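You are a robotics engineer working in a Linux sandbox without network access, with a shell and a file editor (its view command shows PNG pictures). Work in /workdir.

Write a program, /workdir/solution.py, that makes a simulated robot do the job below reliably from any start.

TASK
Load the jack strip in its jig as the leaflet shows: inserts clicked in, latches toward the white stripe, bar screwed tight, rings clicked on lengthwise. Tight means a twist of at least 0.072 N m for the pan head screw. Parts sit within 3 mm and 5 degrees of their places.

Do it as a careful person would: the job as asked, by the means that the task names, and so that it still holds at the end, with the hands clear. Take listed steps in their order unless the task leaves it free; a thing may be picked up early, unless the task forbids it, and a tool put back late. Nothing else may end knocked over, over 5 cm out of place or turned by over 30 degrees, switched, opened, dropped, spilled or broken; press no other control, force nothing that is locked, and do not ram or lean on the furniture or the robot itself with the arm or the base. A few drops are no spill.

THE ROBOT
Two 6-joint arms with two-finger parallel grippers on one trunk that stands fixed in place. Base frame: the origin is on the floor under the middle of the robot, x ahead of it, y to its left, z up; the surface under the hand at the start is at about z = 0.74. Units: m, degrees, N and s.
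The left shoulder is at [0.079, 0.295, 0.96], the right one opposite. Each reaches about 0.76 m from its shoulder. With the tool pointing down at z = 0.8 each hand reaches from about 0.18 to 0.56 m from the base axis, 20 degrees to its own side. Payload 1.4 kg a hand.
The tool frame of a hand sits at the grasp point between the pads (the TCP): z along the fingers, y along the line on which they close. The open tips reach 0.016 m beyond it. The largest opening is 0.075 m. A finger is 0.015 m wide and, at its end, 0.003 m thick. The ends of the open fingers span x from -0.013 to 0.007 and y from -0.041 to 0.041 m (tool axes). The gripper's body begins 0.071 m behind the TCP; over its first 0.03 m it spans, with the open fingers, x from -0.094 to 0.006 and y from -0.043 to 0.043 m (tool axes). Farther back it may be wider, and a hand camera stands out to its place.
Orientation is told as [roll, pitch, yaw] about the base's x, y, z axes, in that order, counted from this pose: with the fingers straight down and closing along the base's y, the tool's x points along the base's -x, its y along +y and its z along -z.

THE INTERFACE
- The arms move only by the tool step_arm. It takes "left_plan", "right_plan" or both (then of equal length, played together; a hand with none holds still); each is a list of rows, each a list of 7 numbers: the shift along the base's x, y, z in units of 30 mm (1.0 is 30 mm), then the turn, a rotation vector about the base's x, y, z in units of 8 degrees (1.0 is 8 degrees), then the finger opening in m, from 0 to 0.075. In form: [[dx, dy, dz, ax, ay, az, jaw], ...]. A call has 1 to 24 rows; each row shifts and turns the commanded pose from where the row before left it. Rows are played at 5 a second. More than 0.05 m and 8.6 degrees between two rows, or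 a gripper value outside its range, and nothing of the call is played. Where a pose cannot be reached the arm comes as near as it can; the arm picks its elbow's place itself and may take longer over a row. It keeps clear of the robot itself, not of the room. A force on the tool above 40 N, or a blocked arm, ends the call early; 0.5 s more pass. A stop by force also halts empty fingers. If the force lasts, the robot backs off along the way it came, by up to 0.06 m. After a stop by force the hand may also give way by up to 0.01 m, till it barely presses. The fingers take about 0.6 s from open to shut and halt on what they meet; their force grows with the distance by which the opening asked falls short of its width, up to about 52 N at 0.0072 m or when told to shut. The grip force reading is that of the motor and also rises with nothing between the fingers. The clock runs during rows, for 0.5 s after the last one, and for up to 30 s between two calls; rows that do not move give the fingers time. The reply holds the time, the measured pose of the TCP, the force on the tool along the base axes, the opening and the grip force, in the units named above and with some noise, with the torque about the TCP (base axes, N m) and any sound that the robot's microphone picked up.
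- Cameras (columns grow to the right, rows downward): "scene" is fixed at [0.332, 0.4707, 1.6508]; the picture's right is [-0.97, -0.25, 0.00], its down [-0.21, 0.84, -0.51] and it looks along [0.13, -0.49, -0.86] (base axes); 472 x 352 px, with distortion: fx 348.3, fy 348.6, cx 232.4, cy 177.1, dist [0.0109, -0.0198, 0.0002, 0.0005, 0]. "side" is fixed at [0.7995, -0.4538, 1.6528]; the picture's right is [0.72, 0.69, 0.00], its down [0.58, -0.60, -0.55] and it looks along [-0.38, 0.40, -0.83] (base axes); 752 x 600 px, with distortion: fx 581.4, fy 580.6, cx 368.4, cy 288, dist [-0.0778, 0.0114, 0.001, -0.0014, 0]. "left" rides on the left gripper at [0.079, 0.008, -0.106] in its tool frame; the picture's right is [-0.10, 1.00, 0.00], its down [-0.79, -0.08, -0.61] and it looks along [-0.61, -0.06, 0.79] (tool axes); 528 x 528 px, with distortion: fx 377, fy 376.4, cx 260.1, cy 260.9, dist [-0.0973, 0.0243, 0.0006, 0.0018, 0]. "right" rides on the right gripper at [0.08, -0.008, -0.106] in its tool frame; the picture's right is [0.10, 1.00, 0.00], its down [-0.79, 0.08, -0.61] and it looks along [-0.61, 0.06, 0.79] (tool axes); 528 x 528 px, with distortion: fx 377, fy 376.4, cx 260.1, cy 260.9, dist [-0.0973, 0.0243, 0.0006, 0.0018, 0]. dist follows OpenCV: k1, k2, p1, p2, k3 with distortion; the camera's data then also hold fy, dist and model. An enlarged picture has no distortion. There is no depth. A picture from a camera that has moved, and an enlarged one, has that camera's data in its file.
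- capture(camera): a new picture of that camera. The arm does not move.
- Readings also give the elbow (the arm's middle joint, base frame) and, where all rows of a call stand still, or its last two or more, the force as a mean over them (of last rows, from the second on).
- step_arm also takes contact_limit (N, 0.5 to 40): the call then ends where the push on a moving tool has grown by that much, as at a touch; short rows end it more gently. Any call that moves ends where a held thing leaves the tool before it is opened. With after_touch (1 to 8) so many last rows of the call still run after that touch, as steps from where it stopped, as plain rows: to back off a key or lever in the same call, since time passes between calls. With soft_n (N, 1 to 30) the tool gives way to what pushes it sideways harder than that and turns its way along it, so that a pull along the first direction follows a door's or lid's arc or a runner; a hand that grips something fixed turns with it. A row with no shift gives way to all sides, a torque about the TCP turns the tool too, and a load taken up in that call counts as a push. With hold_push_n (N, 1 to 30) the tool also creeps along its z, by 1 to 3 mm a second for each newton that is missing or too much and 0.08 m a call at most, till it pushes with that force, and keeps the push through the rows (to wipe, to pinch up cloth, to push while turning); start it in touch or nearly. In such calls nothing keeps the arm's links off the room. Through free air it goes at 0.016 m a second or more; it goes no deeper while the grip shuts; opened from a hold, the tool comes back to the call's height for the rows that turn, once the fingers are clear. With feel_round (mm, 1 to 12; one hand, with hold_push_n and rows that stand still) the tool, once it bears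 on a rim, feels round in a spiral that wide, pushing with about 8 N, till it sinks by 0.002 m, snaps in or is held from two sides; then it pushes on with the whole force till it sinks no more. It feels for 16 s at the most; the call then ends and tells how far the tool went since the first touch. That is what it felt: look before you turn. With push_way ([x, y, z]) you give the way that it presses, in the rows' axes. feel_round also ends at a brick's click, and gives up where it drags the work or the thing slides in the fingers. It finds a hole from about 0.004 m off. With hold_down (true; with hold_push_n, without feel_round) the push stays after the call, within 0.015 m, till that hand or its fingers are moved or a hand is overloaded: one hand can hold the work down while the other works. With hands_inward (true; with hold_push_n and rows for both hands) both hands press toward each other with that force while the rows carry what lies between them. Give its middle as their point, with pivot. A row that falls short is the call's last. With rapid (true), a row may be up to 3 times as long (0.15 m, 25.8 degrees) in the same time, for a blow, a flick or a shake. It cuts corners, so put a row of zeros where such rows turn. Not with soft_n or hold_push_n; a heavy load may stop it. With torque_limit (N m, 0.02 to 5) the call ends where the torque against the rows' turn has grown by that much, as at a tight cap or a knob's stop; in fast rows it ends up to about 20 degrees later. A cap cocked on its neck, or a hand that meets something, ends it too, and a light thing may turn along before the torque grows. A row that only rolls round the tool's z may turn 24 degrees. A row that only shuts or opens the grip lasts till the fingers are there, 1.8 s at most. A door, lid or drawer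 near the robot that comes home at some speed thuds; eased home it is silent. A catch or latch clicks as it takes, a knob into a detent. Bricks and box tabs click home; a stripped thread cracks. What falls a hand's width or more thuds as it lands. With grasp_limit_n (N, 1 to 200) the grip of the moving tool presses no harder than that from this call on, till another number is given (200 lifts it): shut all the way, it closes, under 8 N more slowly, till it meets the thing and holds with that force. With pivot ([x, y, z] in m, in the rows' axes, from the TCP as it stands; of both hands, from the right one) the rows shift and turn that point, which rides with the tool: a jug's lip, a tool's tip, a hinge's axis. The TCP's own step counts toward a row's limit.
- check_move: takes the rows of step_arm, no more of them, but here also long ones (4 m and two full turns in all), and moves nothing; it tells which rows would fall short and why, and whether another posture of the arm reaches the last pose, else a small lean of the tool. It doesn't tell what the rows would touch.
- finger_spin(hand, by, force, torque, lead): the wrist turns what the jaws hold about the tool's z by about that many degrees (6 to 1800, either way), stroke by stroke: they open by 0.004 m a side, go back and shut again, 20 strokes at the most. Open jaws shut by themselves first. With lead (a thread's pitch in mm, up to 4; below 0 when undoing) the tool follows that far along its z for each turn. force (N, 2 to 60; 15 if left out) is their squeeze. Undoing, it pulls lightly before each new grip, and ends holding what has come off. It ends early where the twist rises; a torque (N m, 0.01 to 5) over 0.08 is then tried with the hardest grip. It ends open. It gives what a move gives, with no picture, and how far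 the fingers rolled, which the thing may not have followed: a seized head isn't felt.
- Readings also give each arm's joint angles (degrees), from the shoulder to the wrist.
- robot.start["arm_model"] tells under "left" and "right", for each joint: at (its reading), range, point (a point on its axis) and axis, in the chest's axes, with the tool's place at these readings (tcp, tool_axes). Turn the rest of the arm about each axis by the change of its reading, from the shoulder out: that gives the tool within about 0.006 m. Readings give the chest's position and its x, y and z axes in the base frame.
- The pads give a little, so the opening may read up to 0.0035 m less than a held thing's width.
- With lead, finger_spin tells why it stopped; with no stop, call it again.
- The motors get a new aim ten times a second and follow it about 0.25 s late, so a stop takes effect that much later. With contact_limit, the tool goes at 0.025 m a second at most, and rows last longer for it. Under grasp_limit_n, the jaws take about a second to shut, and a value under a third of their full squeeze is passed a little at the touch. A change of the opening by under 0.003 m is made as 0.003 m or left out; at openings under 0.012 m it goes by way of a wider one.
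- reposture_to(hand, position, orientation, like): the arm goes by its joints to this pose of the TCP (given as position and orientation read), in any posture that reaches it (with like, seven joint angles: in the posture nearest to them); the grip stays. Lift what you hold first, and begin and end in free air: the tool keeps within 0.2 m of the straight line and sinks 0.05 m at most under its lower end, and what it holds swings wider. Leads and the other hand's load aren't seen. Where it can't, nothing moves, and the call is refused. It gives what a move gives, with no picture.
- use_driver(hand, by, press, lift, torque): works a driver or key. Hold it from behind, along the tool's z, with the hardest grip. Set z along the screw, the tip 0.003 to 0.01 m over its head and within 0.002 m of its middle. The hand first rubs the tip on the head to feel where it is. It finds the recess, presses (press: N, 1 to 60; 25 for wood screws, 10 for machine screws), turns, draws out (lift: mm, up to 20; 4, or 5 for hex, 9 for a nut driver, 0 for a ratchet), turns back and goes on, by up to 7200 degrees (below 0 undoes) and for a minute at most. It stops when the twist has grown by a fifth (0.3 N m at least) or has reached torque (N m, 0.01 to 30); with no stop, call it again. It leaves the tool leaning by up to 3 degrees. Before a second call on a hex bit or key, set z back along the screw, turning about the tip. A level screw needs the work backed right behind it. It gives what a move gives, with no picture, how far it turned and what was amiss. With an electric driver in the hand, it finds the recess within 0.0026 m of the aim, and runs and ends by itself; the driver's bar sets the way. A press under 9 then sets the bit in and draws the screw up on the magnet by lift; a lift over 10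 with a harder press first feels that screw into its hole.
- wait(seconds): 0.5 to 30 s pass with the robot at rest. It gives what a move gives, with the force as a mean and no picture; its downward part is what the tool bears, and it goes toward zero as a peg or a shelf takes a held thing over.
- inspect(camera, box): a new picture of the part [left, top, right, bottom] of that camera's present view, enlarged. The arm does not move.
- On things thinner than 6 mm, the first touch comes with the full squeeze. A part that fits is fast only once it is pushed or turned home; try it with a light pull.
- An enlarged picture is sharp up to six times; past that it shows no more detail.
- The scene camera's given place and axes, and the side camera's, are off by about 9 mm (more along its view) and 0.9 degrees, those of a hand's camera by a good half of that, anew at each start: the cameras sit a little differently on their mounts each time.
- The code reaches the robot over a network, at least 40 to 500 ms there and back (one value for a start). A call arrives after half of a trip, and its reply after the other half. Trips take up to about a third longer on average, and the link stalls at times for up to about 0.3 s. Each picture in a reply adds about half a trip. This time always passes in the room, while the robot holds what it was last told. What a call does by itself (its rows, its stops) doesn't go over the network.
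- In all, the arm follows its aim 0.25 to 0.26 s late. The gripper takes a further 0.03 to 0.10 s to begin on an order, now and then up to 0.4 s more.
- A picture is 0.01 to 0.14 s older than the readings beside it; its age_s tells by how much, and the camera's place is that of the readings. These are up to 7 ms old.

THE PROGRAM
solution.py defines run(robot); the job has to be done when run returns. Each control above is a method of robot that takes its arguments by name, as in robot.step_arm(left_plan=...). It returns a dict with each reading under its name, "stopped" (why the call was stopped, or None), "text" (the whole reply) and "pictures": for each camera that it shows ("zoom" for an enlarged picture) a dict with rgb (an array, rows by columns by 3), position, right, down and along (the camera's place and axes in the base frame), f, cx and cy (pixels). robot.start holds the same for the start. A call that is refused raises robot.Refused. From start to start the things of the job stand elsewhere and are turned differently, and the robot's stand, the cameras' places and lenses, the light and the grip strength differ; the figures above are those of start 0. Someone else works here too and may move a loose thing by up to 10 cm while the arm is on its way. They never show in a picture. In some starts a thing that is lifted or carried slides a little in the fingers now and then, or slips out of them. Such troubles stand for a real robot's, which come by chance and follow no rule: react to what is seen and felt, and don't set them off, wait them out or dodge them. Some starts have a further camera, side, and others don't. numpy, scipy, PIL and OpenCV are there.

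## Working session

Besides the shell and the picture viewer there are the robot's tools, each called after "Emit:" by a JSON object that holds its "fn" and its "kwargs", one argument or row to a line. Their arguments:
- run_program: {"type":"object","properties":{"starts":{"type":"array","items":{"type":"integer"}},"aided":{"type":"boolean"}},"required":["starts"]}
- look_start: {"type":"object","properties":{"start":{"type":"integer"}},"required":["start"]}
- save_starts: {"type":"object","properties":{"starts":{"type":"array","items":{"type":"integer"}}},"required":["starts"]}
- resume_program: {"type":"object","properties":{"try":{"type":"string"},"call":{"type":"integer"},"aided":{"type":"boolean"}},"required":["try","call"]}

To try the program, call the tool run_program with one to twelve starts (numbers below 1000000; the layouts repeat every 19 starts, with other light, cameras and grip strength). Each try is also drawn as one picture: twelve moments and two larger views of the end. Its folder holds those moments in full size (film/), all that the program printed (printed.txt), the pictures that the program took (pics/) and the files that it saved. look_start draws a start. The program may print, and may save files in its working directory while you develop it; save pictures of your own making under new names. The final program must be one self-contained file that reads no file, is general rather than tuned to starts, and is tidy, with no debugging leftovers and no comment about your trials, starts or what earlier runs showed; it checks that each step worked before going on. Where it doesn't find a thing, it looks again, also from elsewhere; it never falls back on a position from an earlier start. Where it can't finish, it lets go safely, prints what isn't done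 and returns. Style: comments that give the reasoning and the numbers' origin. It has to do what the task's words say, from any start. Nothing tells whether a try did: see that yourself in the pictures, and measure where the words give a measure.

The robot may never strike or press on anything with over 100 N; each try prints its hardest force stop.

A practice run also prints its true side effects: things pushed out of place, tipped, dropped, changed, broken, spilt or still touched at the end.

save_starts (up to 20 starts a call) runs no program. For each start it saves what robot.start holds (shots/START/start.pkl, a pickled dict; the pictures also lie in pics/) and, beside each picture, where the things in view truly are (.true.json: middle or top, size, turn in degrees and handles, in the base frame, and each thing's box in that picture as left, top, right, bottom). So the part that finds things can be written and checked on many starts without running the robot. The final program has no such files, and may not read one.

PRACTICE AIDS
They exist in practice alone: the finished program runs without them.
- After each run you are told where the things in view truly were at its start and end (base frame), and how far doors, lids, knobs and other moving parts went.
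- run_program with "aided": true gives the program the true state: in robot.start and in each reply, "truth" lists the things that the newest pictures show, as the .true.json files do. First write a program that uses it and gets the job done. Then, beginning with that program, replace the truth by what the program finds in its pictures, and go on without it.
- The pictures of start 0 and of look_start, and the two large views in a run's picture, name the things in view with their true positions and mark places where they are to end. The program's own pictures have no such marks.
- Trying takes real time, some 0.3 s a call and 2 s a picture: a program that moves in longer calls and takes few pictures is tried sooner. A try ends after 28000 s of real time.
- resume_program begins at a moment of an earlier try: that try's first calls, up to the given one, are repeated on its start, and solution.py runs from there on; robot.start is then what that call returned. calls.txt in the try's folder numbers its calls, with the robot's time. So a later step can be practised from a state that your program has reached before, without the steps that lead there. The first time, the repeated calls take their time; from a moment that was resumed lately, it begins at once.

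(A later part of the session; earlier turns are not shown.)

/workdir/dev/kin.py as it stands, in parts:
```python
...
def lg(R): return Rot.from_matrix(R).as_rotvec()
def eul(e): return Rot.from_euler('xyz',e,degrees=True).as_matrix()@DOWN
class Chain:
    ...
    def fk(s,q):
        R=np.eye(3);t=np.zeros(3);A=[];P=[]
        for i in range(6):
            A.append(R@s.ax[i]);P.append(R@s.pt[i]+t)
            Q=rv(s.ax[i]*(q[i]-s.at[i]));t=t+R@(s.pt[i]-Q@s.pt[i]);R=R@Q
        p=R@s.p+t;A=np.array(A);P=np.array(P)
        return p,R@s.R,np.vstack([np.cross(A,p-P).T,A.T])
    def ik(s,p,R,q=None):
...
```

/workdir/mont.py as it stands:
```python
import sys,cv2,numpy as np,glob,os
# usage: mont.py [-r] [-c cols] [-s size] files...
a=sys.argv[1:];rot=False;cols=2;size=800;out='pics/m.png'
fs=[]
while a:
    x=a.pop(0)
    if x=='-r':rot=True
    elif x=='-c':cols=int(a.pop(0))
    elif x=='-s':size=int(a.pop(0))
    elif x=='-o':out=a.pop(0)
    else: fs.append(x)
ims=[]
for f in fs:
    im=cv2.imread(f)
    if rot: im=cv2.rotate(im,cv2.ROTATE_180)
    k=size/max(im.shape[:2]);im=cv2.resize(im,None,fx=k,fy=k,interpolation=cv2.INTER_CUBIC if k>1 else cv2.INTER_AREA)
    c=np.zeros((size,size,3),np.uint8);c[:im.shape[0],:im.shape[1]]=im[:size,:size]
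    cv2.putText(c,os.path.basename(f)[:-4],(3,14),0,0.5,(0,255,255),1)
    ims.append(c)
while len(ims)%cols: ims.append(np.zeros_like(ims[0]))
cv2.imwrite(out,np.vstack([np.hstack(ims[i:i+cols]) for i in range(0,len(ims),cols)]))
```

```bash
cd /workdir; cat > dev/lib0.py <<'E'
class Dev:
    def __init__(s,robot):
        s.r=robot;st=robot.start;s.last=st;s.log=[]
        s.ch={h:Chain(st,h) for h in('left','right')}
        s.cmd={h:[np.array(st[h+'_position']),eul(st[h+'_orientation'])] for h in('left','right')}
        s.jaw={'left':.075,'right':.075}
        s.cam={}
        for h in s.cmd:
            pc=st['pictures'][h];p,R=s.cmd[h]
            s.cam[h]=(R.T@(pc['position']-p),R.T@np.array([pc['right'],pc['down'],pc['along']]).T,pc)
        s.truth=st.get('truth')
    def pose(s,h): return np.array(s.last[h+'_position']),eul(s.last[h+'_orientation'])
    def go(s,h,p,R=None,jaw=None,v=0.03,still=1,quiet=False,**kw):
        p=np.array(p,float);R=s.cmd[h][1] if R is None else R
        if jaw is not None:s.jaw[h]=jaw
        q,e=s.ch[h].ik(p,R)
        if e>1e-3: print('unreachable',p,np.degrees(q).round());return None
        d=p-s.cmd[h][0];w=np.degrees(lg(R@s.cmd[h][1].T))
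        n=int(max(1,np.ceil(np.linalg.norm(d)/v),np.ceil(np.linalg.norm(w)/8)))
        rows=[[*(d/n/0.03),*(w/n/8),s.jaw[h]]]*n+[[0]*6+[s.jaw[h]]]*still
        for i in range(0,len(rows),24):
            r=s.r.step_arm(**{h+'_plan':rows[i:i+24]},**kw)
        s.cmd[h]=[p,R];s.last=r;s.log.append(('go',h,p,R,r))
        if not quiet:s.show(h)
        return r
    def show(s,h):
        r=s.last;a,B=s.pose(h);p,R=s.cmd[h]
        ex=[l for l in r['text'].split('\n') if not l.startswith(('left_','right_','chest','clock','left joints','right joints'))]
        print(r['clock'],h,(a*1000).round(1),'err',((a-p)*1000).round(1),np.degrees(lg(B@R.T)).round(1),'F',r[h+'_contact_force'],r[h+'_opening'],r[h+'_grasp_force'],r['stopped'],ex)
    def campose(s,h):
        p,R=s.pose(h);return p+R@s.cam[h][0],R@s.cam[h][1]
    def zoom(s,h,X,size,tag=''):
        c,C=s.campose(h);v=C.T@(np.array(X)-c);pc=s.cam[h][2]
        x=v[:2]/v[2];r2=x@x;x=x*(1+pc['dist'][0]*r2+pc['dist'][1]*r2*r2)
        u=x*pc['f']+[pc['cx'],pc['cy']];w=min(263,size/v[2]*pc['f']/2)
        u=np.clip(u,w,527-w)
        return s.box(h,[int(u[0]-w),int(u[1]-w),int(u[0]+w),int(u[1]+w)],tag)
    def box(s,h,b,tag=''):
        r=s.r.inspect(camera=h,box=b) if b else s.r.capture(camera=h)
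        pic=list(r['pictures'].values())[0]
        s.log.append(('pic',h,tag,pic,r.get('truth'),{k:v for k,v in s.last.items() if k not in('pictures','truth')},b));return r
    def view(s,h,X,d,e,up=0.3):
        R=eul(e);C=R@s.cam[h][1];ray=np.array([0,-up,1]);ray/=np.linalg.norm(ray)
        p=np.array(X)-d*C@ray-R@s.cam[h][0]
        if p[2]<0.80: print('too low',p);return None
        return s.go(h,p,R)
    def save(s): pickle.dump(s.log,open('log.pkl','wb'))
E
cat > dev/e1.py <<'E'
def run(robot):
    D=Dev(robot)
    try:
        h='left'
        D.go(h,[0.50,0.0,1.03],eul([0,-50,0]));D.box(h,None,'leaf')
        D.go(h,[0.52,0.0,1.05],eul([0,-55,0]))
        for b in([60,0,260,200],[260,0,460,200],[60,120,260,320],[260,120,460,320]):D.box(h,b,'leaf')
        D.go(h,[0.42,0.1,0.95],eul([0,-20,0]))
        for X,sz,tag in(([.505,.115,.80],.06,'post'),([.505,.06,.77],.06,'port')):
            for e in([0,0,0],[0,0,90],[0,0,-60],[0,15,0]):
                if D.view(h,X,0.2,e,0.15):D.zoom(h,X,sz,tag)
        for X,sz,tag in(([.405,.258,.755],.05,'blue'),([.443,.278,.755],.05,'red'),([.541,.343,.757],.05,'white'),([.6,.31,.757],.04,'screw'),([.352,.201,.746],.05,'bar')):
            for e in([0,-20,0],[0,0,70],[0,0,-70],[0,15,0]):
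                if D.view(h,X,0.2,e,0.15):D.zoom(h,X,sz,tag)
        D.go(h,[0.3,0.3,0.95],eul([0,0,0]))
        h='right'
        for X,sz,tag in(([.481,-.373,.756],.05,'green'),([.368,-.307,.755],.05,'blue'),([.6,-.245,.762],.05,'ring'),([.505,-.115,.80],.06,'post')):
            for e in([0,-20,0],[0,-10,60],[0,-10,-60],[0,10,0]):
                if D.view(h,X,0.2,e,0.15):D.zoom(h,X,sz,tag)
    finally: D.save()
E
cat dev/kin.py dev/lib0.py dev/e1.py > solution.py
```

```text
(no output)
```

Emit:
{"fn": "run_program", "kwargs": {
  "starts": [0],
  "aided": true
}}

```text
start 0: the program ran to its end; ended at 123 s after 73 calls; force stops 0; side effects: none; picture: runs/003_start0/film.png
truly, at the start (base frame, m): cable support bar middle [0.46, 0.203, 0.746], turned 1.0 degrees; blue data jack middle [0.405, 0.258, 0.755], turned -94.0 degrees; yellow phone jack middle [0.41, -0.199, 0.755], turned -84.0 degrees; white coax coupler middle [0.541, 0.343, 0.757], turned -69.0 degrees; blue data jack middle [0.368, -0.307, 0.755], turned 1.0 degrees; green fiber coupler middle [0.481, -0.373, 0.756], turned -111.0 degrees; red alarm jack middle [0.443, 0.278, 0.755], turned 86.0 degrees; blue data jack middle [0.375, 0.334, 0.755], turned -137.0 degrees; white coax coupler middle [0.664, -0.112, 0.757], turned -57.0 degrees; yellow phone jack middle [0.436, -0.318, 0.755], turned 7.0 degrees; green fiber coupler middle [0.555, -0.288, 0.756], turned -84.0 degrees; orange cable ring middle [0.6, -0.245, 0.762], turned 0.0 degrees; pan head screw middle [0.6, 0.31, 0.757], turned -90.0 degrees; orange cable ring middle [0.6, -0.295, 0.762], turned 0.0 degrees; jack strip middle [0.505, 0.0, 0.784], turned -90.0 degrees; cross screwdriver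 middle [0.652, -0.43, 0.755], turned -35.0 degrees
truly, at the end (base frame, m): cable support bar middle [0.46, 0.203, 0.746], turned 1.0 degrees; blue data jack middle [0.405, 0.258, 0.755], turned -94.0 degrees; yellow phone jack middle [0.41, -0.199, 0.755], turned -84.0 degrees; white coax coupler middle [0.541, 0.343, 0.757], turned -69.0 degrees; blue data jack middle [0.368, -0.307, 0.755], turned 1.0 degrees; green fiber coupler middle [0.481, -0.373, 0.756], turned -111.0 degrees; red alarm jack middle [0.443, 0.278, 0.755], turned 86.0 degrees; blue data jack middle [0.375, 0.334, 0.755], turned -137.0 degrees; white coax coupler middle [0.664, -0.112, 0.757], turned -57.0 degrees; yellow phone jack middle [0.436, -0.318, 0.755], turned 7.0 degrees; green fiber coupler middle [0.555, -0.288, 0.756], turned -84.0 degrees; orange cable ring middle [0.6, -0.245, 0.762], turned 0.0 degrees; orange cable ring middle [0.6, -0.295, 0.762], turned 0.0 degrees; jack strip middle [0.505, 0.0, 0.784], turned -90.0 degrees; leaflet middle [0.852, -0.119, 0.873], turned -94.0 degrees; cross screwdriver middle [0.652, -0.43, 0.755], turned -35.0 degrees
[ -5. 107.  16.  88.  91.  -4.]
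65.5 left [559.6 334.6 824.5] err [-1.2 22.7  9.1] [-1.3 -0.   3.4] F [5.1, 0.4, -0.1] 0.075 0.1 None []
unreachable [0.5924129  0.29476801 0.82528495] [-4. 82. 16. 88. 90. 66.]
unreachable [0.59602112 0.32654528 0.82528495] [  2.  94.  16.  88.  90. -69.]
unreachable [0.60134125 0.31191989 0.82733439] [-1. 94. 16. 88. 90. -1.]
69.0 left [312.3 227.  815. ] err [-0.5 24.1 10.6] [-1.3 -0.   3.4] F [1.9, -1.1, 0.3] 0.075 0.1 None []
72.4 left [344.6 209.8 824.1] err [ 0.2 24.   9.8] [ 0.5 -0.3  3.4] F [-3.1, 0.3, 0.8] 0.075 0.0 None []
77.5 left [347.9 242.2 824.8] err [-0.1 24.7 10.5] [-0.5  0.1  4.3] F [0.7, 0.4, -0.4] 0.075 0.1 None []
80.7 left [355.1 227.7 827. ] err [ 1.8 24.8 10.7] [ 1.2 -0.8  3.2] F [-5.4, 0.8, 1.2] 0.075 0.1 None []
83.3 left [301.2 324.2 959.5] err [ 1.2 24.2  9.5] [ 0.1 -0.4  4.3] F [0.3, -0.4, -2.6] 0.075 0.0 None []
86.1 right [ 436.8 -377.5  815.4] err [-3.2 -2.   0.6] [-0.3  0.3  0.3] F [-6.2, 0.6, 0.8] 0.075 0.0 None []
89.1 right [ 468.6 -400.   821.7] err [0.6 0.4 0.6] [-0.  -0.2 -0.5] F [-6.4, 0.9, 0.2] 0.075 0.1 None []
93.7 right [ 464.5 -346.8  819.7] err [ 0.7  1.3 -1.4] [0.2 0.1 0.3] F [4.4, -1.2, -1.5] 0.075 0.1 None []
96.6 right [ 476.1 -375.2  827.1] err [ 1.2  0.3 -0.3] [-0.1 -0.3 -0.3] F [-10.5, 1.2, -0.2] 0.075 0.0 None []
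99.2 right [ 327.1 -308.   814.4] err [0.1 1.5 0.6] [0.1 0.4 0. ] F [3.0, -0.8, -2.1] 0.075 0.0 None []
102.3 right [ 355.5 -333.8  820. ] err [ 0.5  0.6 -0.1] [-0.1  0.1 -0.3] F [-3.2, 0.9, 0.5] 0.075 0.1 None []
106.7 right [ 350.8 -280.6  819.5] err [ 0.   1.5 -0.6] [ 0.2 -0.1  0.1] F [-0.4, -0.8, -1.9] 0.075 0.1 None []
109.7 right [ 362.9 -309.2  826. ] err [ 1.   0.3 -0.4] [-0.5 -0.4 -0.2] F [0.5, 0.0, -1.2] 0.075 0.0 None []
112.5 right [ 560.8 -246.2  821.6] err [1.8 1.3 0.8] [0.3 0.  0.4] F [-7.4, -0.7, 0.3] 0.075 0.1 None []
unreachable [ 0.58704914 -0.27235062  0.82705372] [  4.  72.  24.  79.  82. -55.]
unreachable [ 0.5827891  -0.22010892  0.82705372] [ 7. 88. 16. 88. 99. 67.]
unreachable [ 0.5939069  -0.24745954  0.83344643] [  5. 100.  16.  88.  89.   5.]
115.2 right [ 465.6 -113.   855.4] err [ 1.6  4.5 -3.4] [0.4 0.1 0.5] F [5.9, 2.8, -1.4] 0.075 0.0 None []
118.3 right [ 492.6 -140.7  865.8] err [0.6 1.7 0.7] [-0.1 -0.4 -0.5] F [-8.1, -3.5, -0.6] 0.075 0.0 None []
122.7 right [487.5 -86.6 864.5] err [-0.3  3.5 -0.6] [ 0.2 -0.1  0.3] F [8.3, 3.3, 0.1] 0.075 0.1 None []
unreachable [ 0.4989069  -0.11745954  0.87144643] [20. 84. 16. 88. 87. 19.]
```

```bash
cd /workdir; head -32 runs/003_start0/printed.txt; ls runs/003_start0/pics/*.png | wc -l; python3 mont.py -r -c 3 -s 600 $(ls runs/003_start0/pics/*.png | sed -n 5,10p)
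```

```text
2.9 left [ 4.9920e+02 -4.0000e-01  1.0294e+03] err [-0.8 -0.4 -0.6] [-0.1  0.1  0. ] F [3.0, -2.9, 2.5] 0.075 0.0 None []
4.5 left [5.1760e+02 5.0000e-01 1.0488e+03] err [-2.4  0.5 -1.2] [-0.4  0.7  0. ] F [-4.7, 3.6, -1.8] 0.075 0.2 None []
8.3 left [421.3  99.6 950.7] err [ 1.3 -0.4  0.7] [ 0.1 -0.2  0.4] F [-6.3, 4.3, -3.0] 0.075 0.1 None []
10.1 left [489.2 118.6 868.5] err [1.1 1.7 0.2] [ 0.3 -0.3  0.2] F [-6.9, 3.3, -1.4] 0.075 0.1 None []
13.9 left [501.3  99.8 866.6] err [-1.8  1.7 -1.7] [ 0.2  0.3 -0.5] F [-1.4, 1.7, -1.9] 0.075 0.0 None []
17.8 left [497.  118.8 867.2] err [ -1.2 -11.8  -1.1] [-0.2 -0.1 59.7] F [5.6, -0.8, -0.6] 0.075 0.1 None ['left hand out of reach, approached as far as the arm can: row 12 (row 12: joint 4 at its end (1 is at the shoulder); short by 0.002 m and 4.0 degrees)']
unreachable [0.50634125 0.11691989 0.87033439] [ 19. 103.  16.  88.  85.  19.]
unreachable [0.48809167 0.06191989 0.83828495] [27. 69. 28. 83. 90. 27.]
21.6 left [500.6  63.5 847.8] err [-2.5 20.4  9.5] [0.5 0.1 3.5] F [5.6, -1.4, -0.6] 0.075 0.1 None ['left hand out of reach, approached as far as the arm can: row 13 (row 13: joint 6 at its end (1 is at the shoulder); short by 0.005 m and 8.0 degrees)']
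unreachable [0.49820851 0.07560299 0.83828495] [ 30.  88.  16.  88.  90. -30.]
unreachable [0.50634125 0.06191989 0.84033439] [ 24. 107.  16.  88.  84.  24.]
25.4 left [363.3 281.8 823.1] err [-2.5 21.9  9.7] [-1.1  0.2  4. ] F [4.1, 0.4, -1.4] 0.075 0.1 None []
28.8 left [397.4 264.3 834.1] err [-0.  21.5 10.8] [ 0.8 -0.5  3.7] F [-3.2, -0.3, 1.7] 0.075 0.0 None []
33.9 left [400.3 295.2 833.7] err [-0.7 20.7 10.4] [-0.2  0.3  4.4] F [4.6, -0.7, -1.2] 0.075 0.1 None []
37.0 left [405.  281.9 836.2] err [-1.3 22.  10.9] [ 1.2 -0.6  3.3] F [-4.9, -0.3, 0.2] 0.075 0.1 None []
39.5 left [402.9 301.4 822.4] err [-0.9 21.5  9. ] [-1.3 -0.   3.7] F [4.3, -1.8, -1.8] 0.075 0.1 None []
42.9 left [435.6 285.2 834.3] err [ 0.2 22.4 11. ] [ 0.7 -0.4  3.5] F [-1.9, -0.4, 0.7] 0.075 0.1 None []
47.9 left [438.2 317.4 832.8] err [-0.8 22.9  9.5] [-0.4  0.1  4.3] F [-5.0, 1.0, -0.4] 0.075 0.0 None []
51.1 left [444.  303.9 835.5] err [-0.3 24.  10.2] [ 1.1 -0.6  3.4] F [-0.6, 0.4, 1.5] 0.075 0.0 None []
53.5 left [501.7 367.6 824.4] err [-0.1 22.7  9. ] [-1.   0.1  4.1] F [3.8, 0.6, -1.4] 0.075 0.0 None []
56.9 left [534.1 350.3 837. ] err [ 0.7 22.5 11.7] [ 0.8 -0.3  3.3] F [-6.8, -1.2, -0.8] 0.075 0.1 None []
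62.1 left [536.5 382.7 834.4] err [-0.5 23.2  9.1] [-0.4  0.1  4.3] F [11.9, 0.8, -1.2] 0.075 0.1 None []
unreachable [0.54234125 0.34491989 0.82733439] [ -5. 107.  16.  88.  91.  -4.]
65.5 left [559.6 334.6 824.5] err [-1.2 22.7  9.1] [-1.3 -0.   3.4] F [5.1, 0.4, -0.1] 0.075 0.1 None []
unreachable [0.5924129  0.29476801 0.82528495] [-4. 82. 16. 88. 90. 66.]
unreachable [0.59602112 0.32654528 0.82528495] [  2.  94.  16.  88.  90. -69.]
unreachable [0.60134125 0.31191989 0.82733439] [-1. 94. 16. 88. 90. -1.]
69.0 left [312.3 227.  815. ] err [-0.5 24.1 10.6] [-1.3 -0.   3.4] F [1.9, -1.1, 0.3] 0.075 0.1 None []
72.4 left [344.6 209.8 824.1] err [ 0.2 24.   9.8] [ 0.5 -0.3  3.4] F [-3.1, 0.3, 0.8] 0.075 0.0 None []
77.5 left [347.9 242.2 824.8] err [-0.1 24.7 10.5] [-0.5  0.1  4.3] F [0.7, 0.4, -0.4] 0.075 0.1 None []
80.7 left [355.1 227.7 827. ] err [ 1.8 24.8 10.7] [ 1.2 -0.8  3.2] F [-5.4, 0.8, 1.2] 0.075 0.1 None []
83.3 left [301.2 324.2 959.5] err [ 1.2 24.2  9.5] [ 0.1 -0.4  4.3] F [0.3, -0.4, -2.6] 0.075 0.0 None []
41
```

View /workdir/pics/m.png

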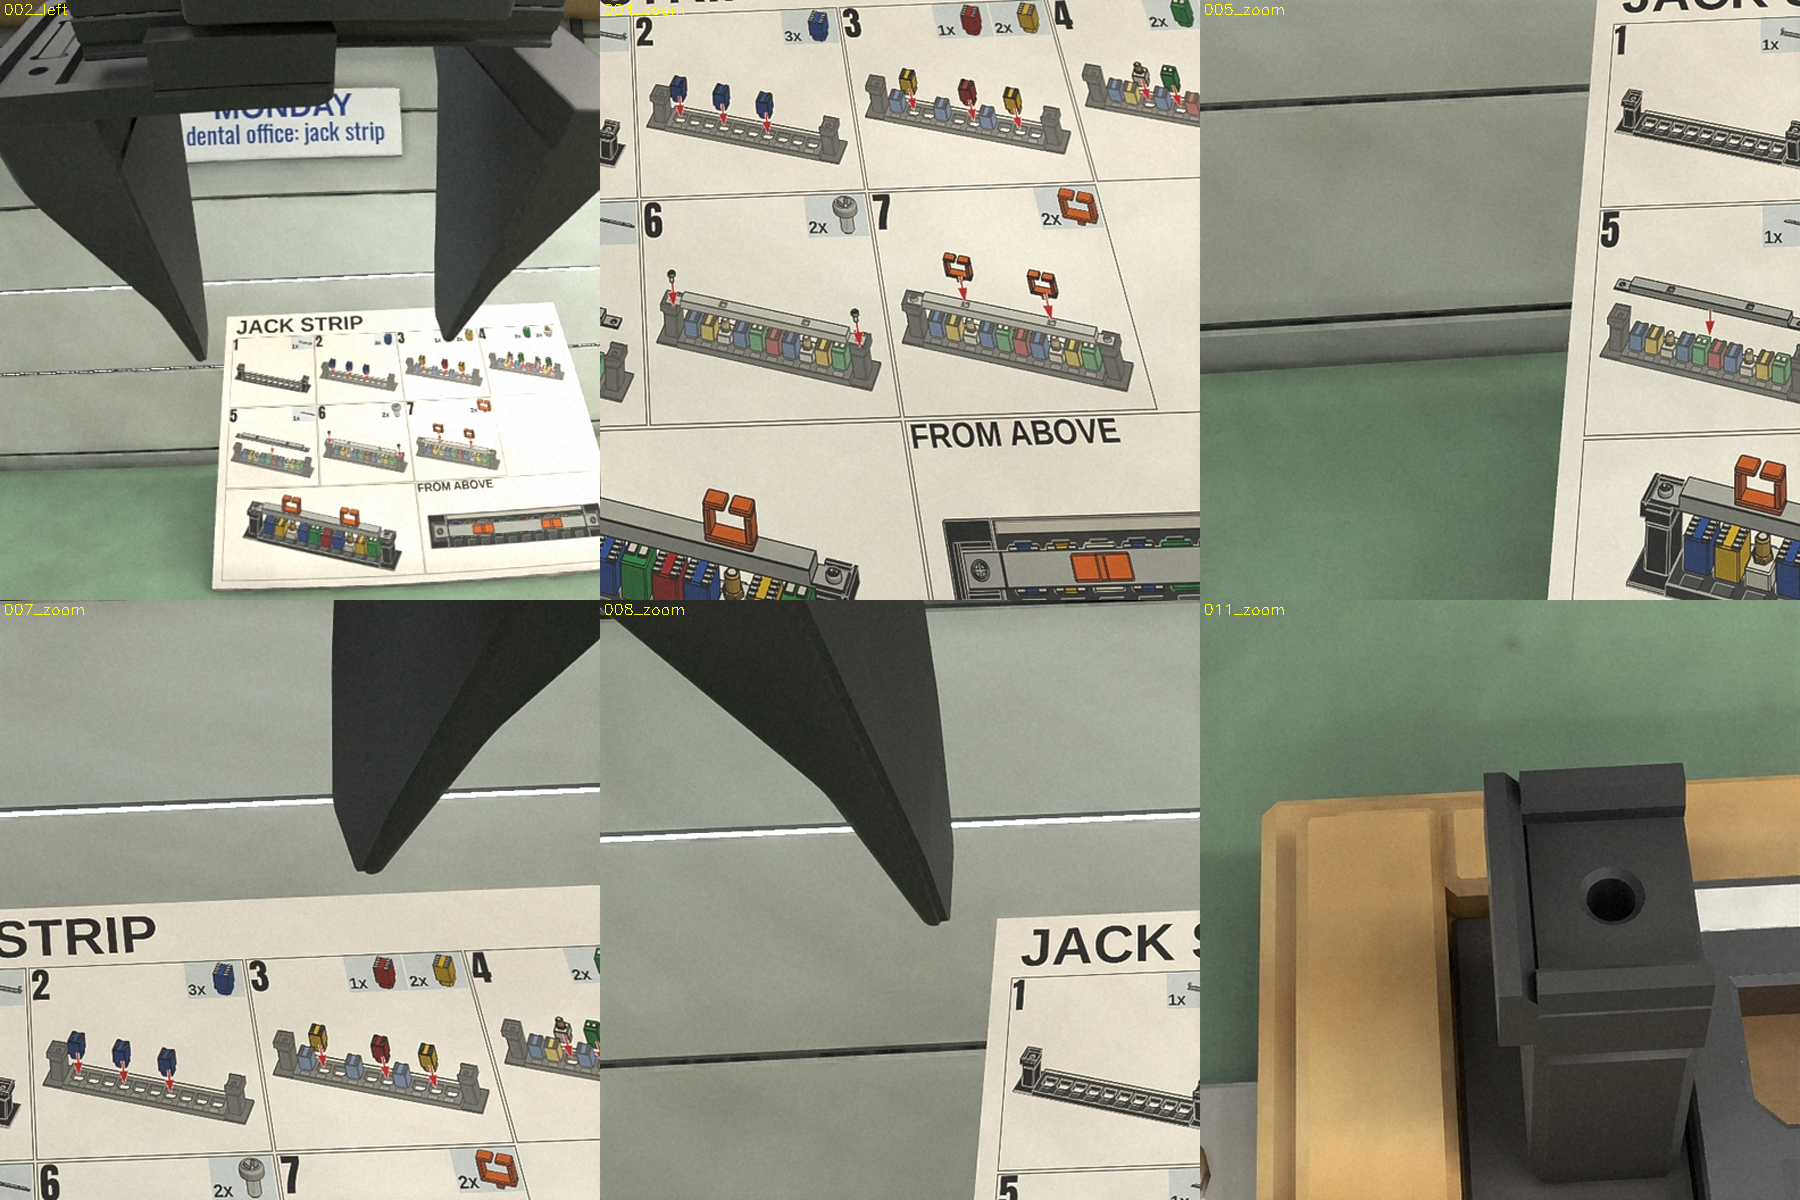

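```bash
cd /workdir; python3 mont.py -r -c 4 -s 480 $(ls runs/003_start0/pics/*.png | sed -n 11,26p); python3 mont.py -o pics/m2.png -r -c 4 -s 480 $(ls runs/003_start0/pics/*.png | sed -n 27,42p)
```

```text
(no output)
```

View /workdir/pics/m.png

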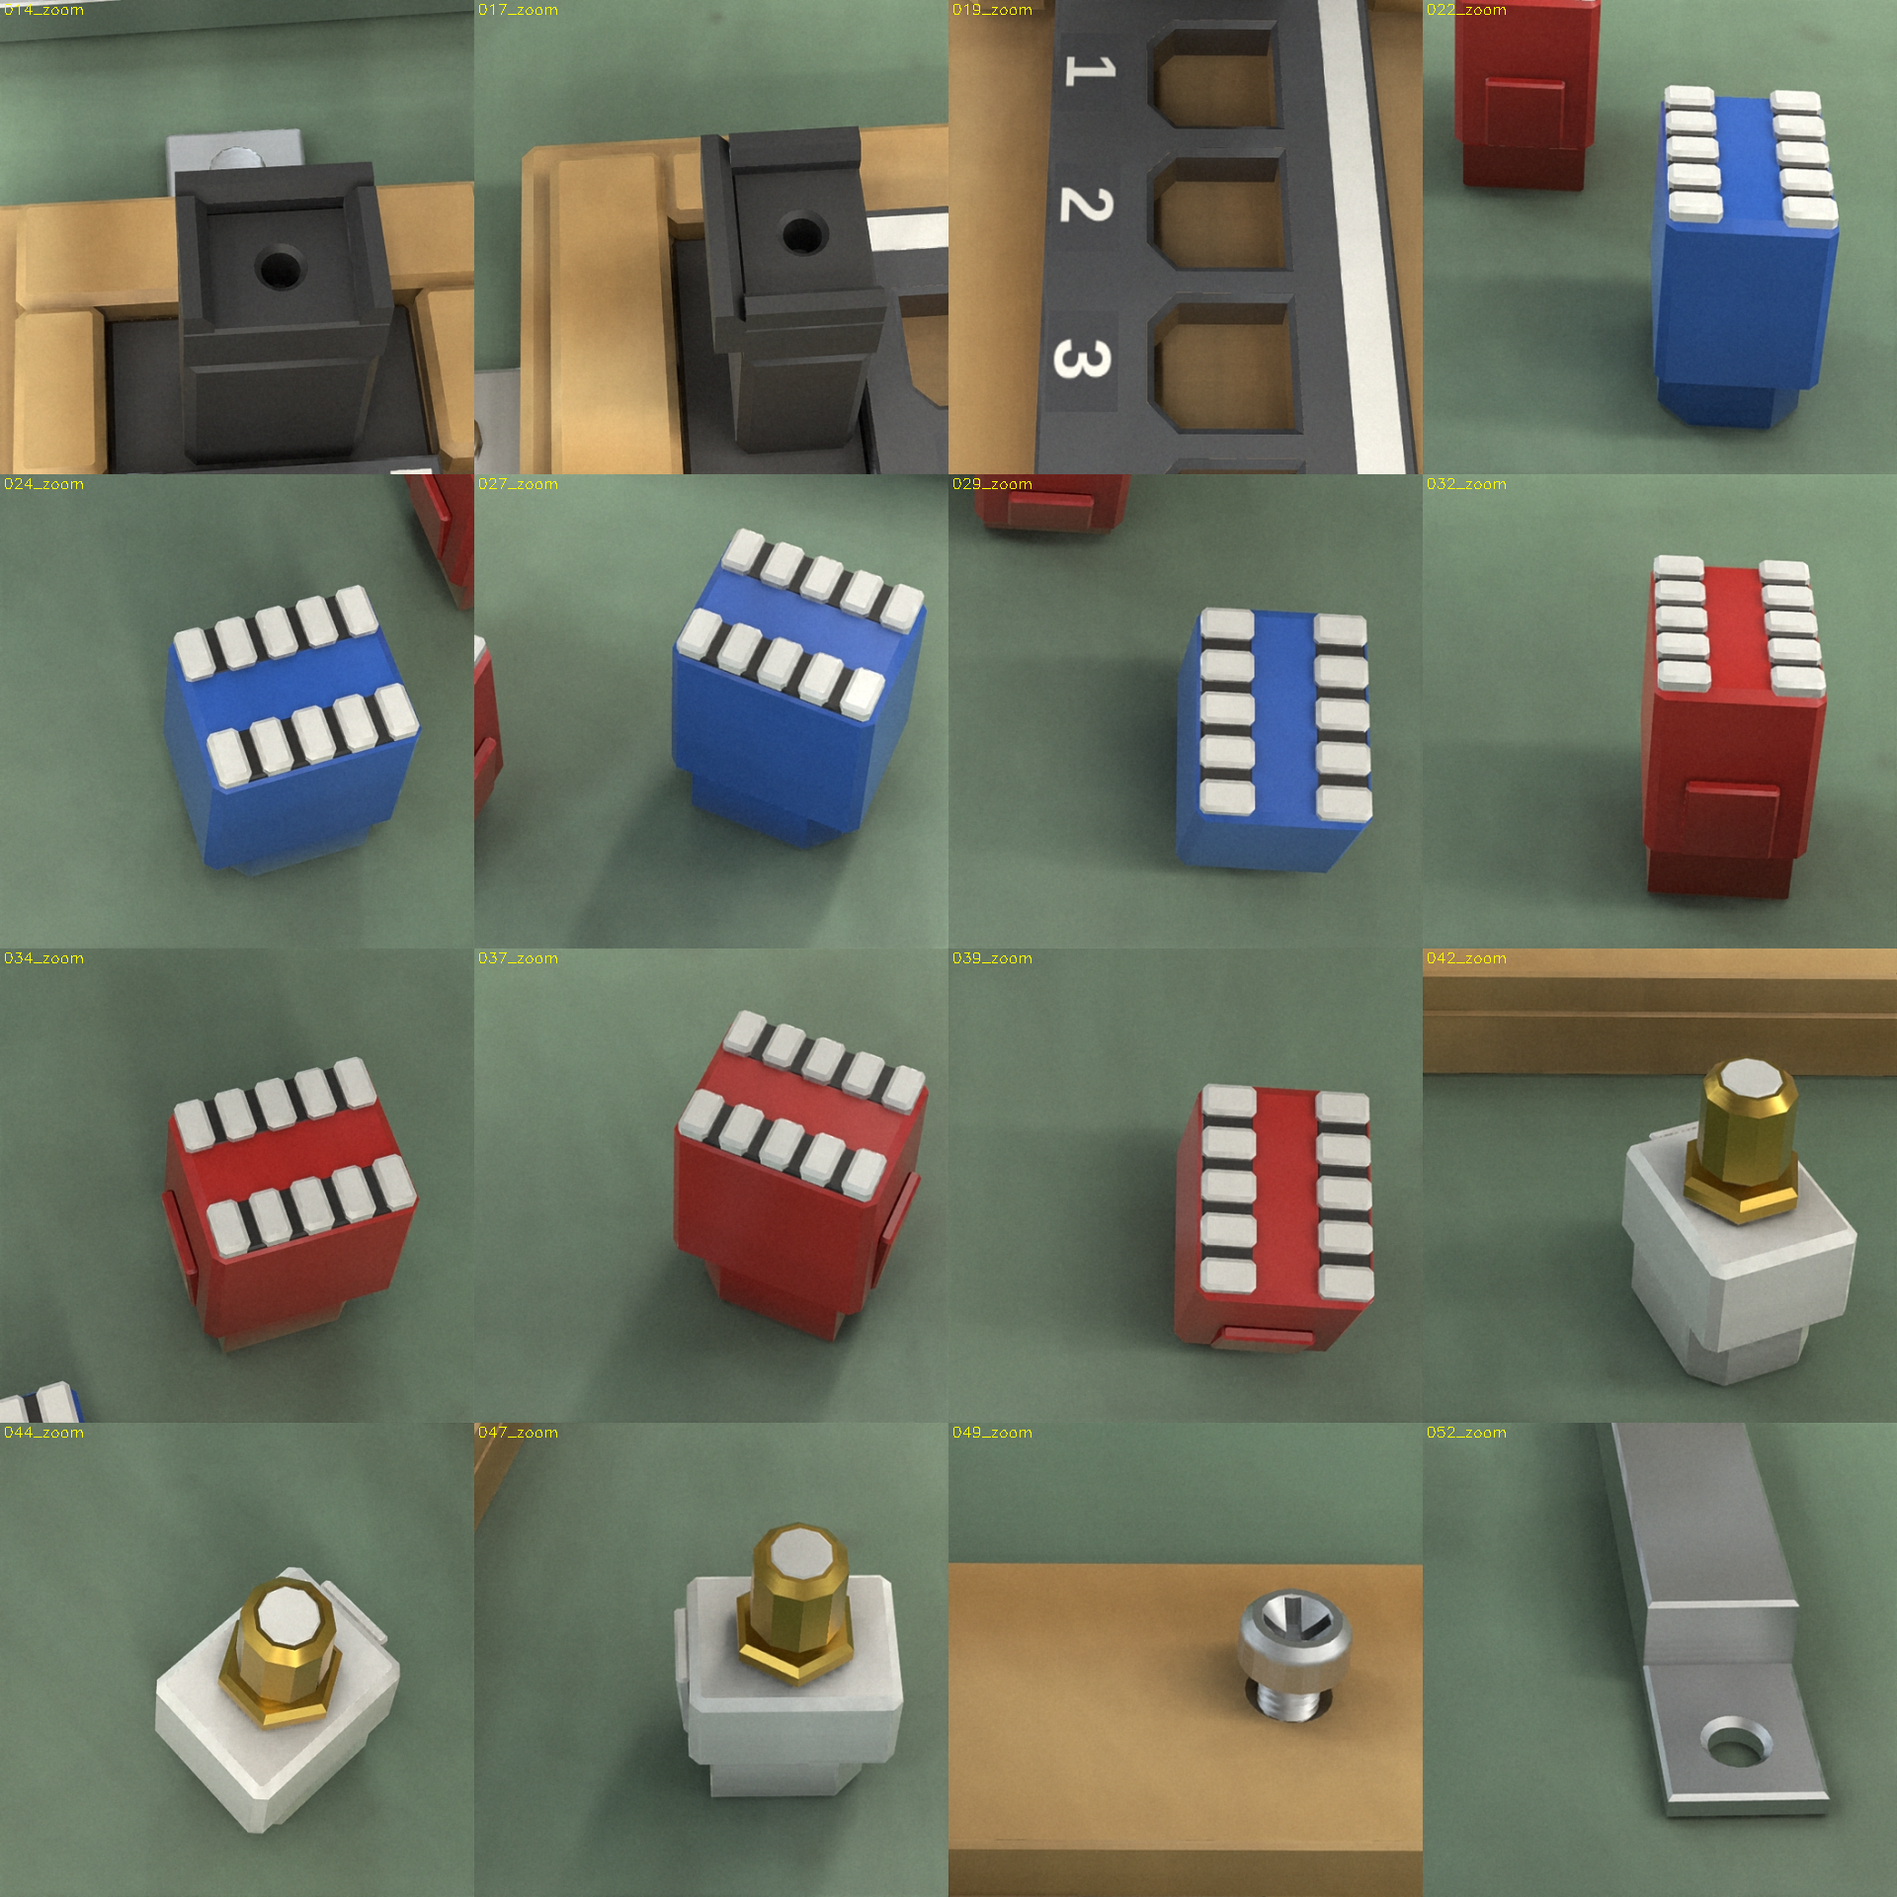

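View /workdir/pics/m2.png

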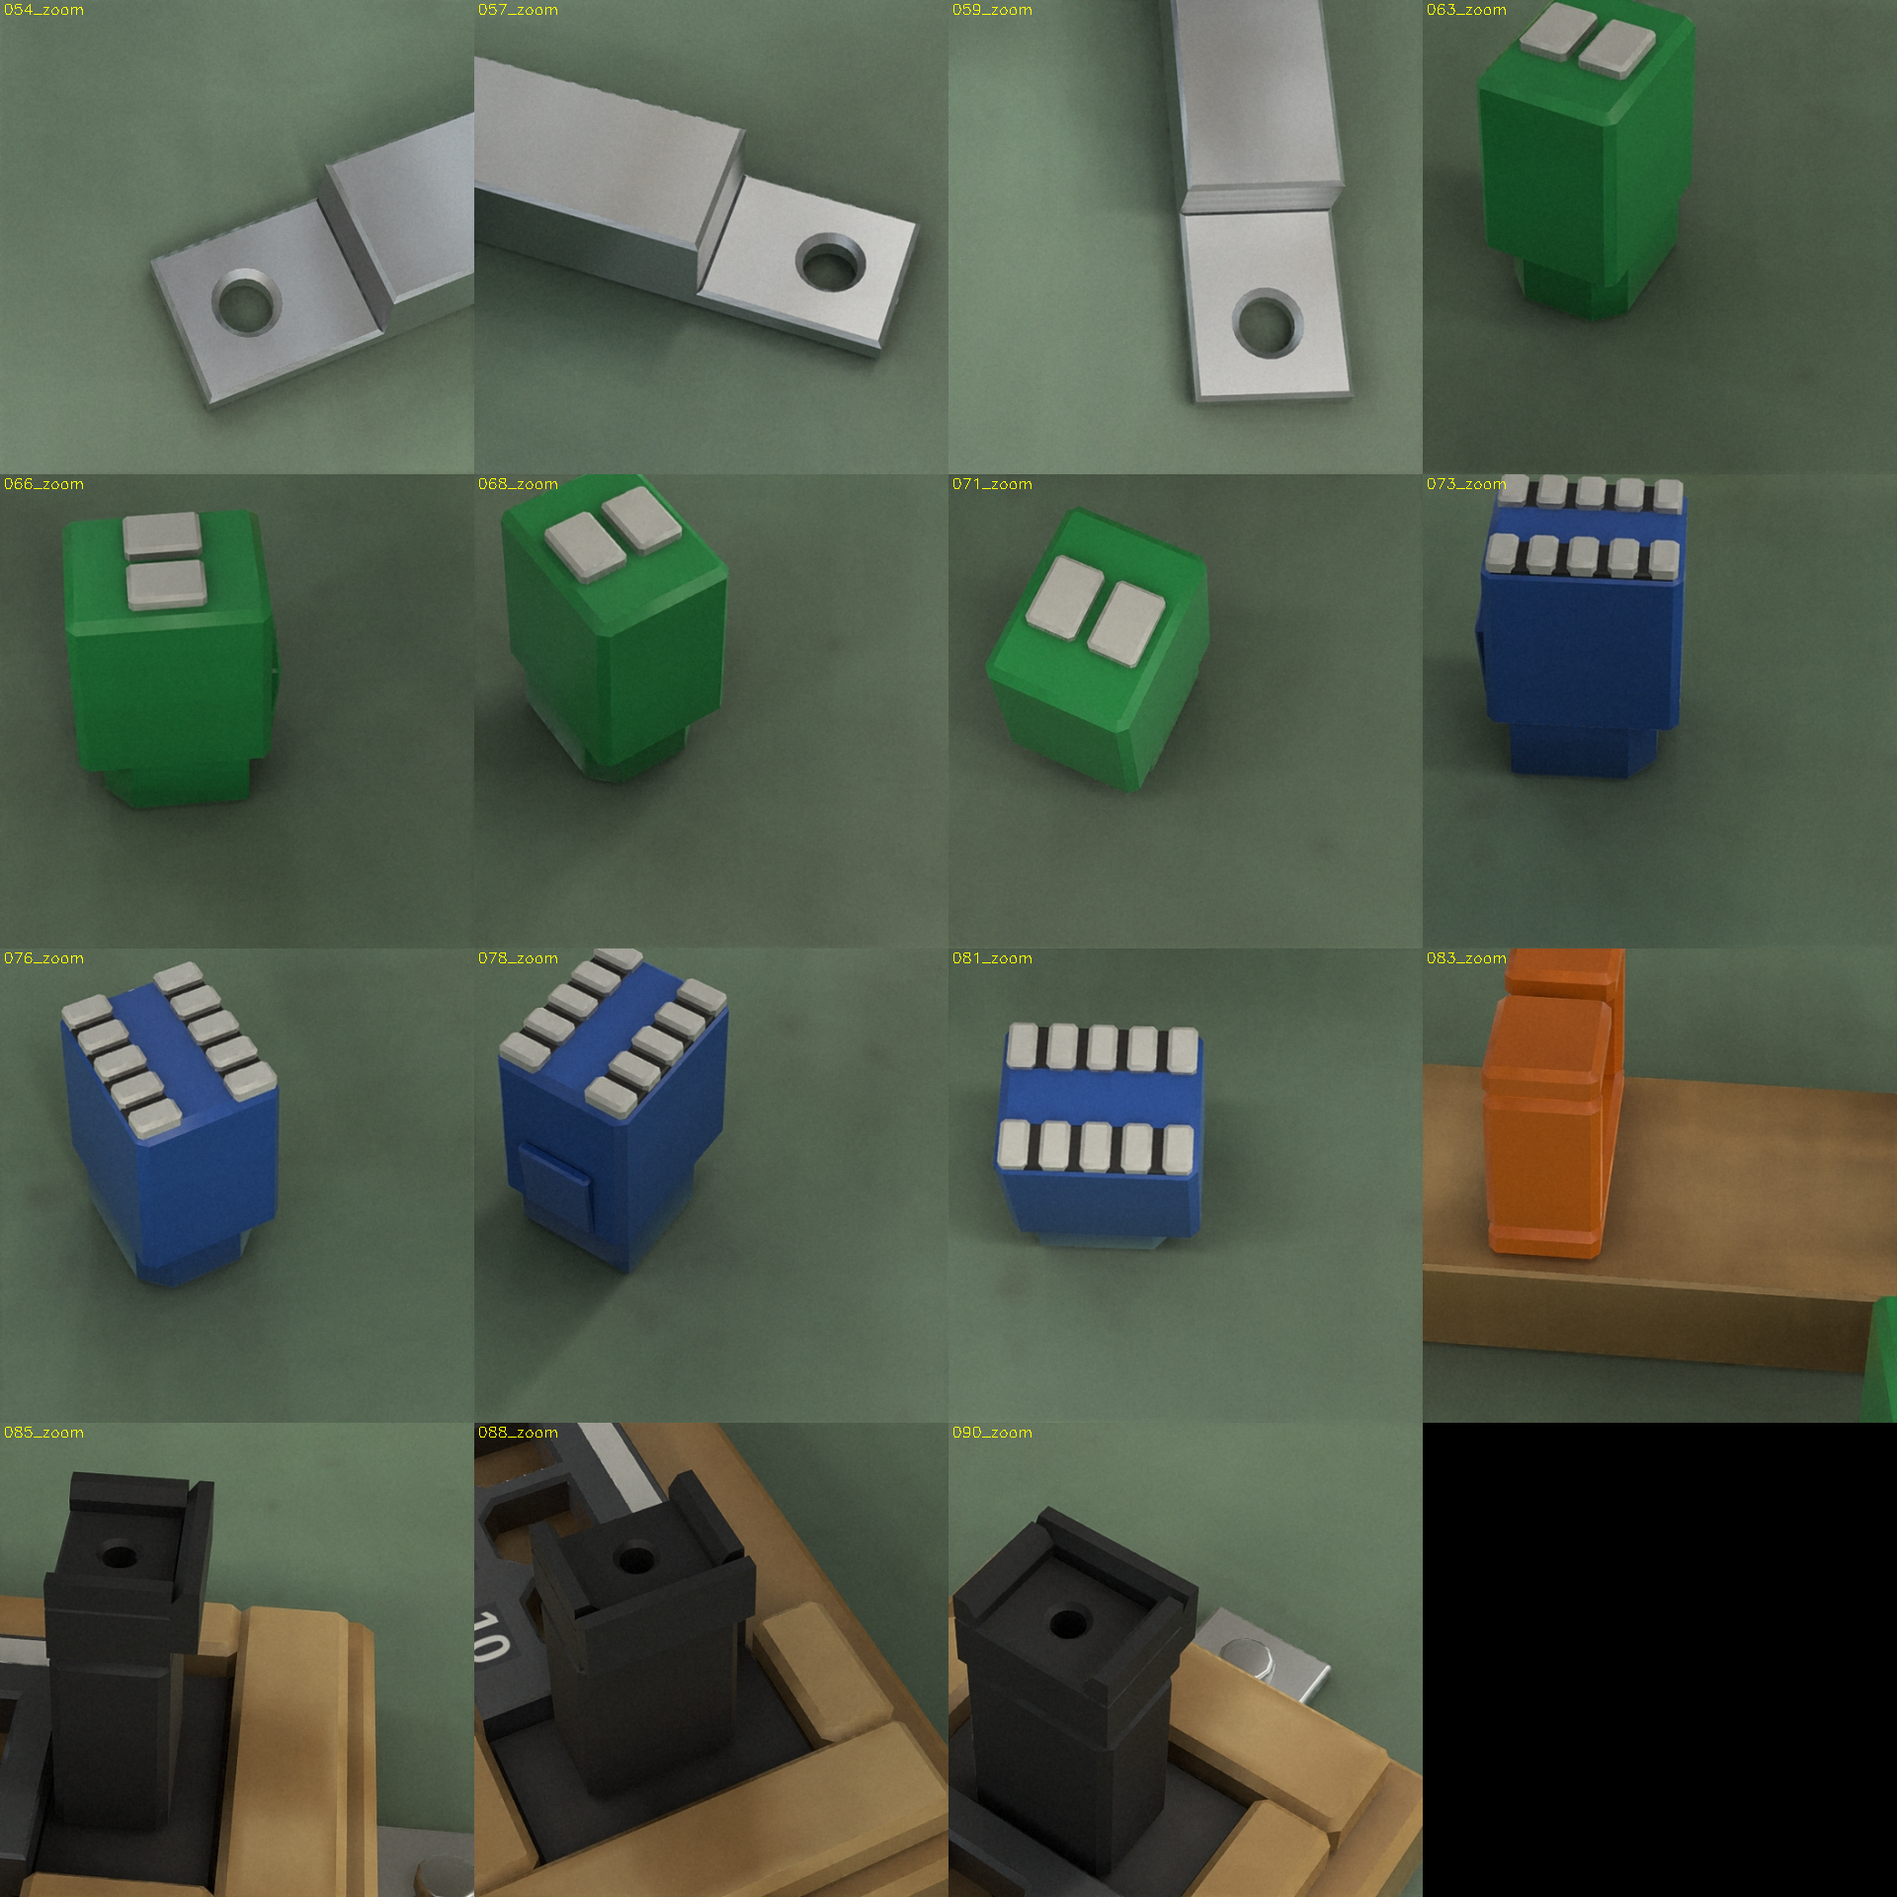

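```bash
cd /workdir; python3 - <<'E'
s=open('dev/lib0.py').read()
s=s.replace("    def show(s,h):","""    def jgo(s,h,p,R,jaw=None,still=1,quiet=False):
        p=np.array(p,float);c=s.ch[h]
        if jaw is not None:s.jaw[h]=jaw
        q1,e=c.ik(p,R)
        if e>1e-3 or np.degrees(q1[2])<24 or (np.abs(q1[:,None]-c.rng)<0.04).any(): print('unreachable',p,np.degrees(q1).round());return None
        q0,e=c.ik(*s.cmd[h])
        n=int(max(2,np.degrees(np.abs(q1-q0)).max()/5))
        while True:
            P=[s.cmd[h]]+[c.fk(q0+(q1-q0)*t)[:2] for t in (1-np.cos(np.linspace(0,np.pi,n+1)[1:-1]))/2]+[(p,R)]
            rows=np.array([[*((b[0]-a[0])/.03),*(np.degrees(lg(b[1]@a[1].T))/8),s.jaw[h]] for a,b in zip(P,P[1:])])
            if np.linalg.norm(rows[:,:3],axis=1).max()<1.5 and np.linalg.norm(rows[:,3:6],axis=1).max()<1.05:break
            n+=1
        rows=rows.tolist()+[[0]*6+[s.jaw[h]]]*still
        for i in range(0,len(rows),24):
            r=s.r.step_arm(**{h+'_plan':rows[i:i+24]})
        s.cmd[h]=[p,R];s.last=r;s.log.append(('go',h,p,R,r))
        if not quiet:s.show(h)
        return r
    def show(s,h):""")
s=s.replace("return s.go(h,p,R)\n","return s.jgo(h,p,R,quiet=True)\n").replace("def view(s,h,X,d,e,up=0.3):","def view(s,h,X,d,e,up=0.3,zmin=0.80):").replace("p[2]<0.80","p[2]<zmin")
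s="np.set_printoptions(suppress=True,linewidth=200)\n"+s
open('dev/lib0.py','w').write(s)
E
cat > dev/e2.py <<'E'
def run(robot):
    D=Dev(robot);rng=np.random.default_rng(1)
    try:
        for h,sg in(('left',1),('right',-1)):
            D.jgo(h,[0.27,0.42*sg,0.95],eul([0,0,0]))
        for h,sg in(('left',1),('right',-1)):
            D.jgo(h,[0.30,0.50*sg,0.86],eul([0,10,0]))
            for j in(0.075,0.05,0.03,0.016,0.0):
                D.go(h,D.cmd[h][0],jaw=j,still=4)
                D.box(h,[0,0,527,527],'fing');D.box(h,[110,140,410,440],'fing')
            D.go(h,[0.35,0.3*sg,0.93],eul([0,-20,0]),jaw=0.075)
            if h=='left':
                D.jgo(h,[0.50,0.0,1.03],eul([0,-55,-15]));D.box(h,[120,0,380,260],'leaf')
                D.jgo(h,[0.42,0.1,0.95],eul([0,-20,0]))
            n=0
            yaws=np.r_[np.linspace(-100,90,12),np.linspace(80,-95,10)]
            for yaw in yaws:
                for k in range(200):
                    X=[.505,sg*rng.uniform(-.03,.1),.77];e=[rng.uniform(-15,15),rng.uniform(-30,10),yaw*sg];d=rng.uniform(.2,.3)
                    R=eul(e);C=R@D.cam[h][1];ray=np.array([0,-.2,1]);ray/=np.linalg.norm(ray)
                    p=np.array(X)-d*C@ray-R@D.cam[h][0]
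                    q,er=D.ch[h].ik(p,R)
                    if p[2]>0.865 and er<1e-3 and q[2]>0.5 and not (np.abs(q[:,None]-D.ch[h].rng)<0.06).any():break
                else: continue
                D.jgo(h,p,R,quiet=True);D.zoom(h,X,0.2,'strip')
            D.jgo(h,[.505,.03*sg,.87],eul([0,-20,-90*sg]))
            D.go(h,[.505,.03*sg,.82])
            for ax in range(3):
                for st in(.5,.5,.5,.5,-.5,-.5,-.5,-.5,-1,-1,2):
                    p=D.cmd[h][0].copy();p[ax]+=st/1000
                    D.go(h,p,still=0,quiet=(h=='right'))
                    if h=='left' and ax<2: D.box(h,[110,20,410,320],'small')
            D.go(h,[.505,.03*sg,.88])
            D.jgo(h,[0.27,0.42*sg,0.95],eul([0,0,0]))
    finally: D.save()
E
cat dev/kin.py dev/lib0.py dev/e2.py > solution.py
```

```text
(no output)
```

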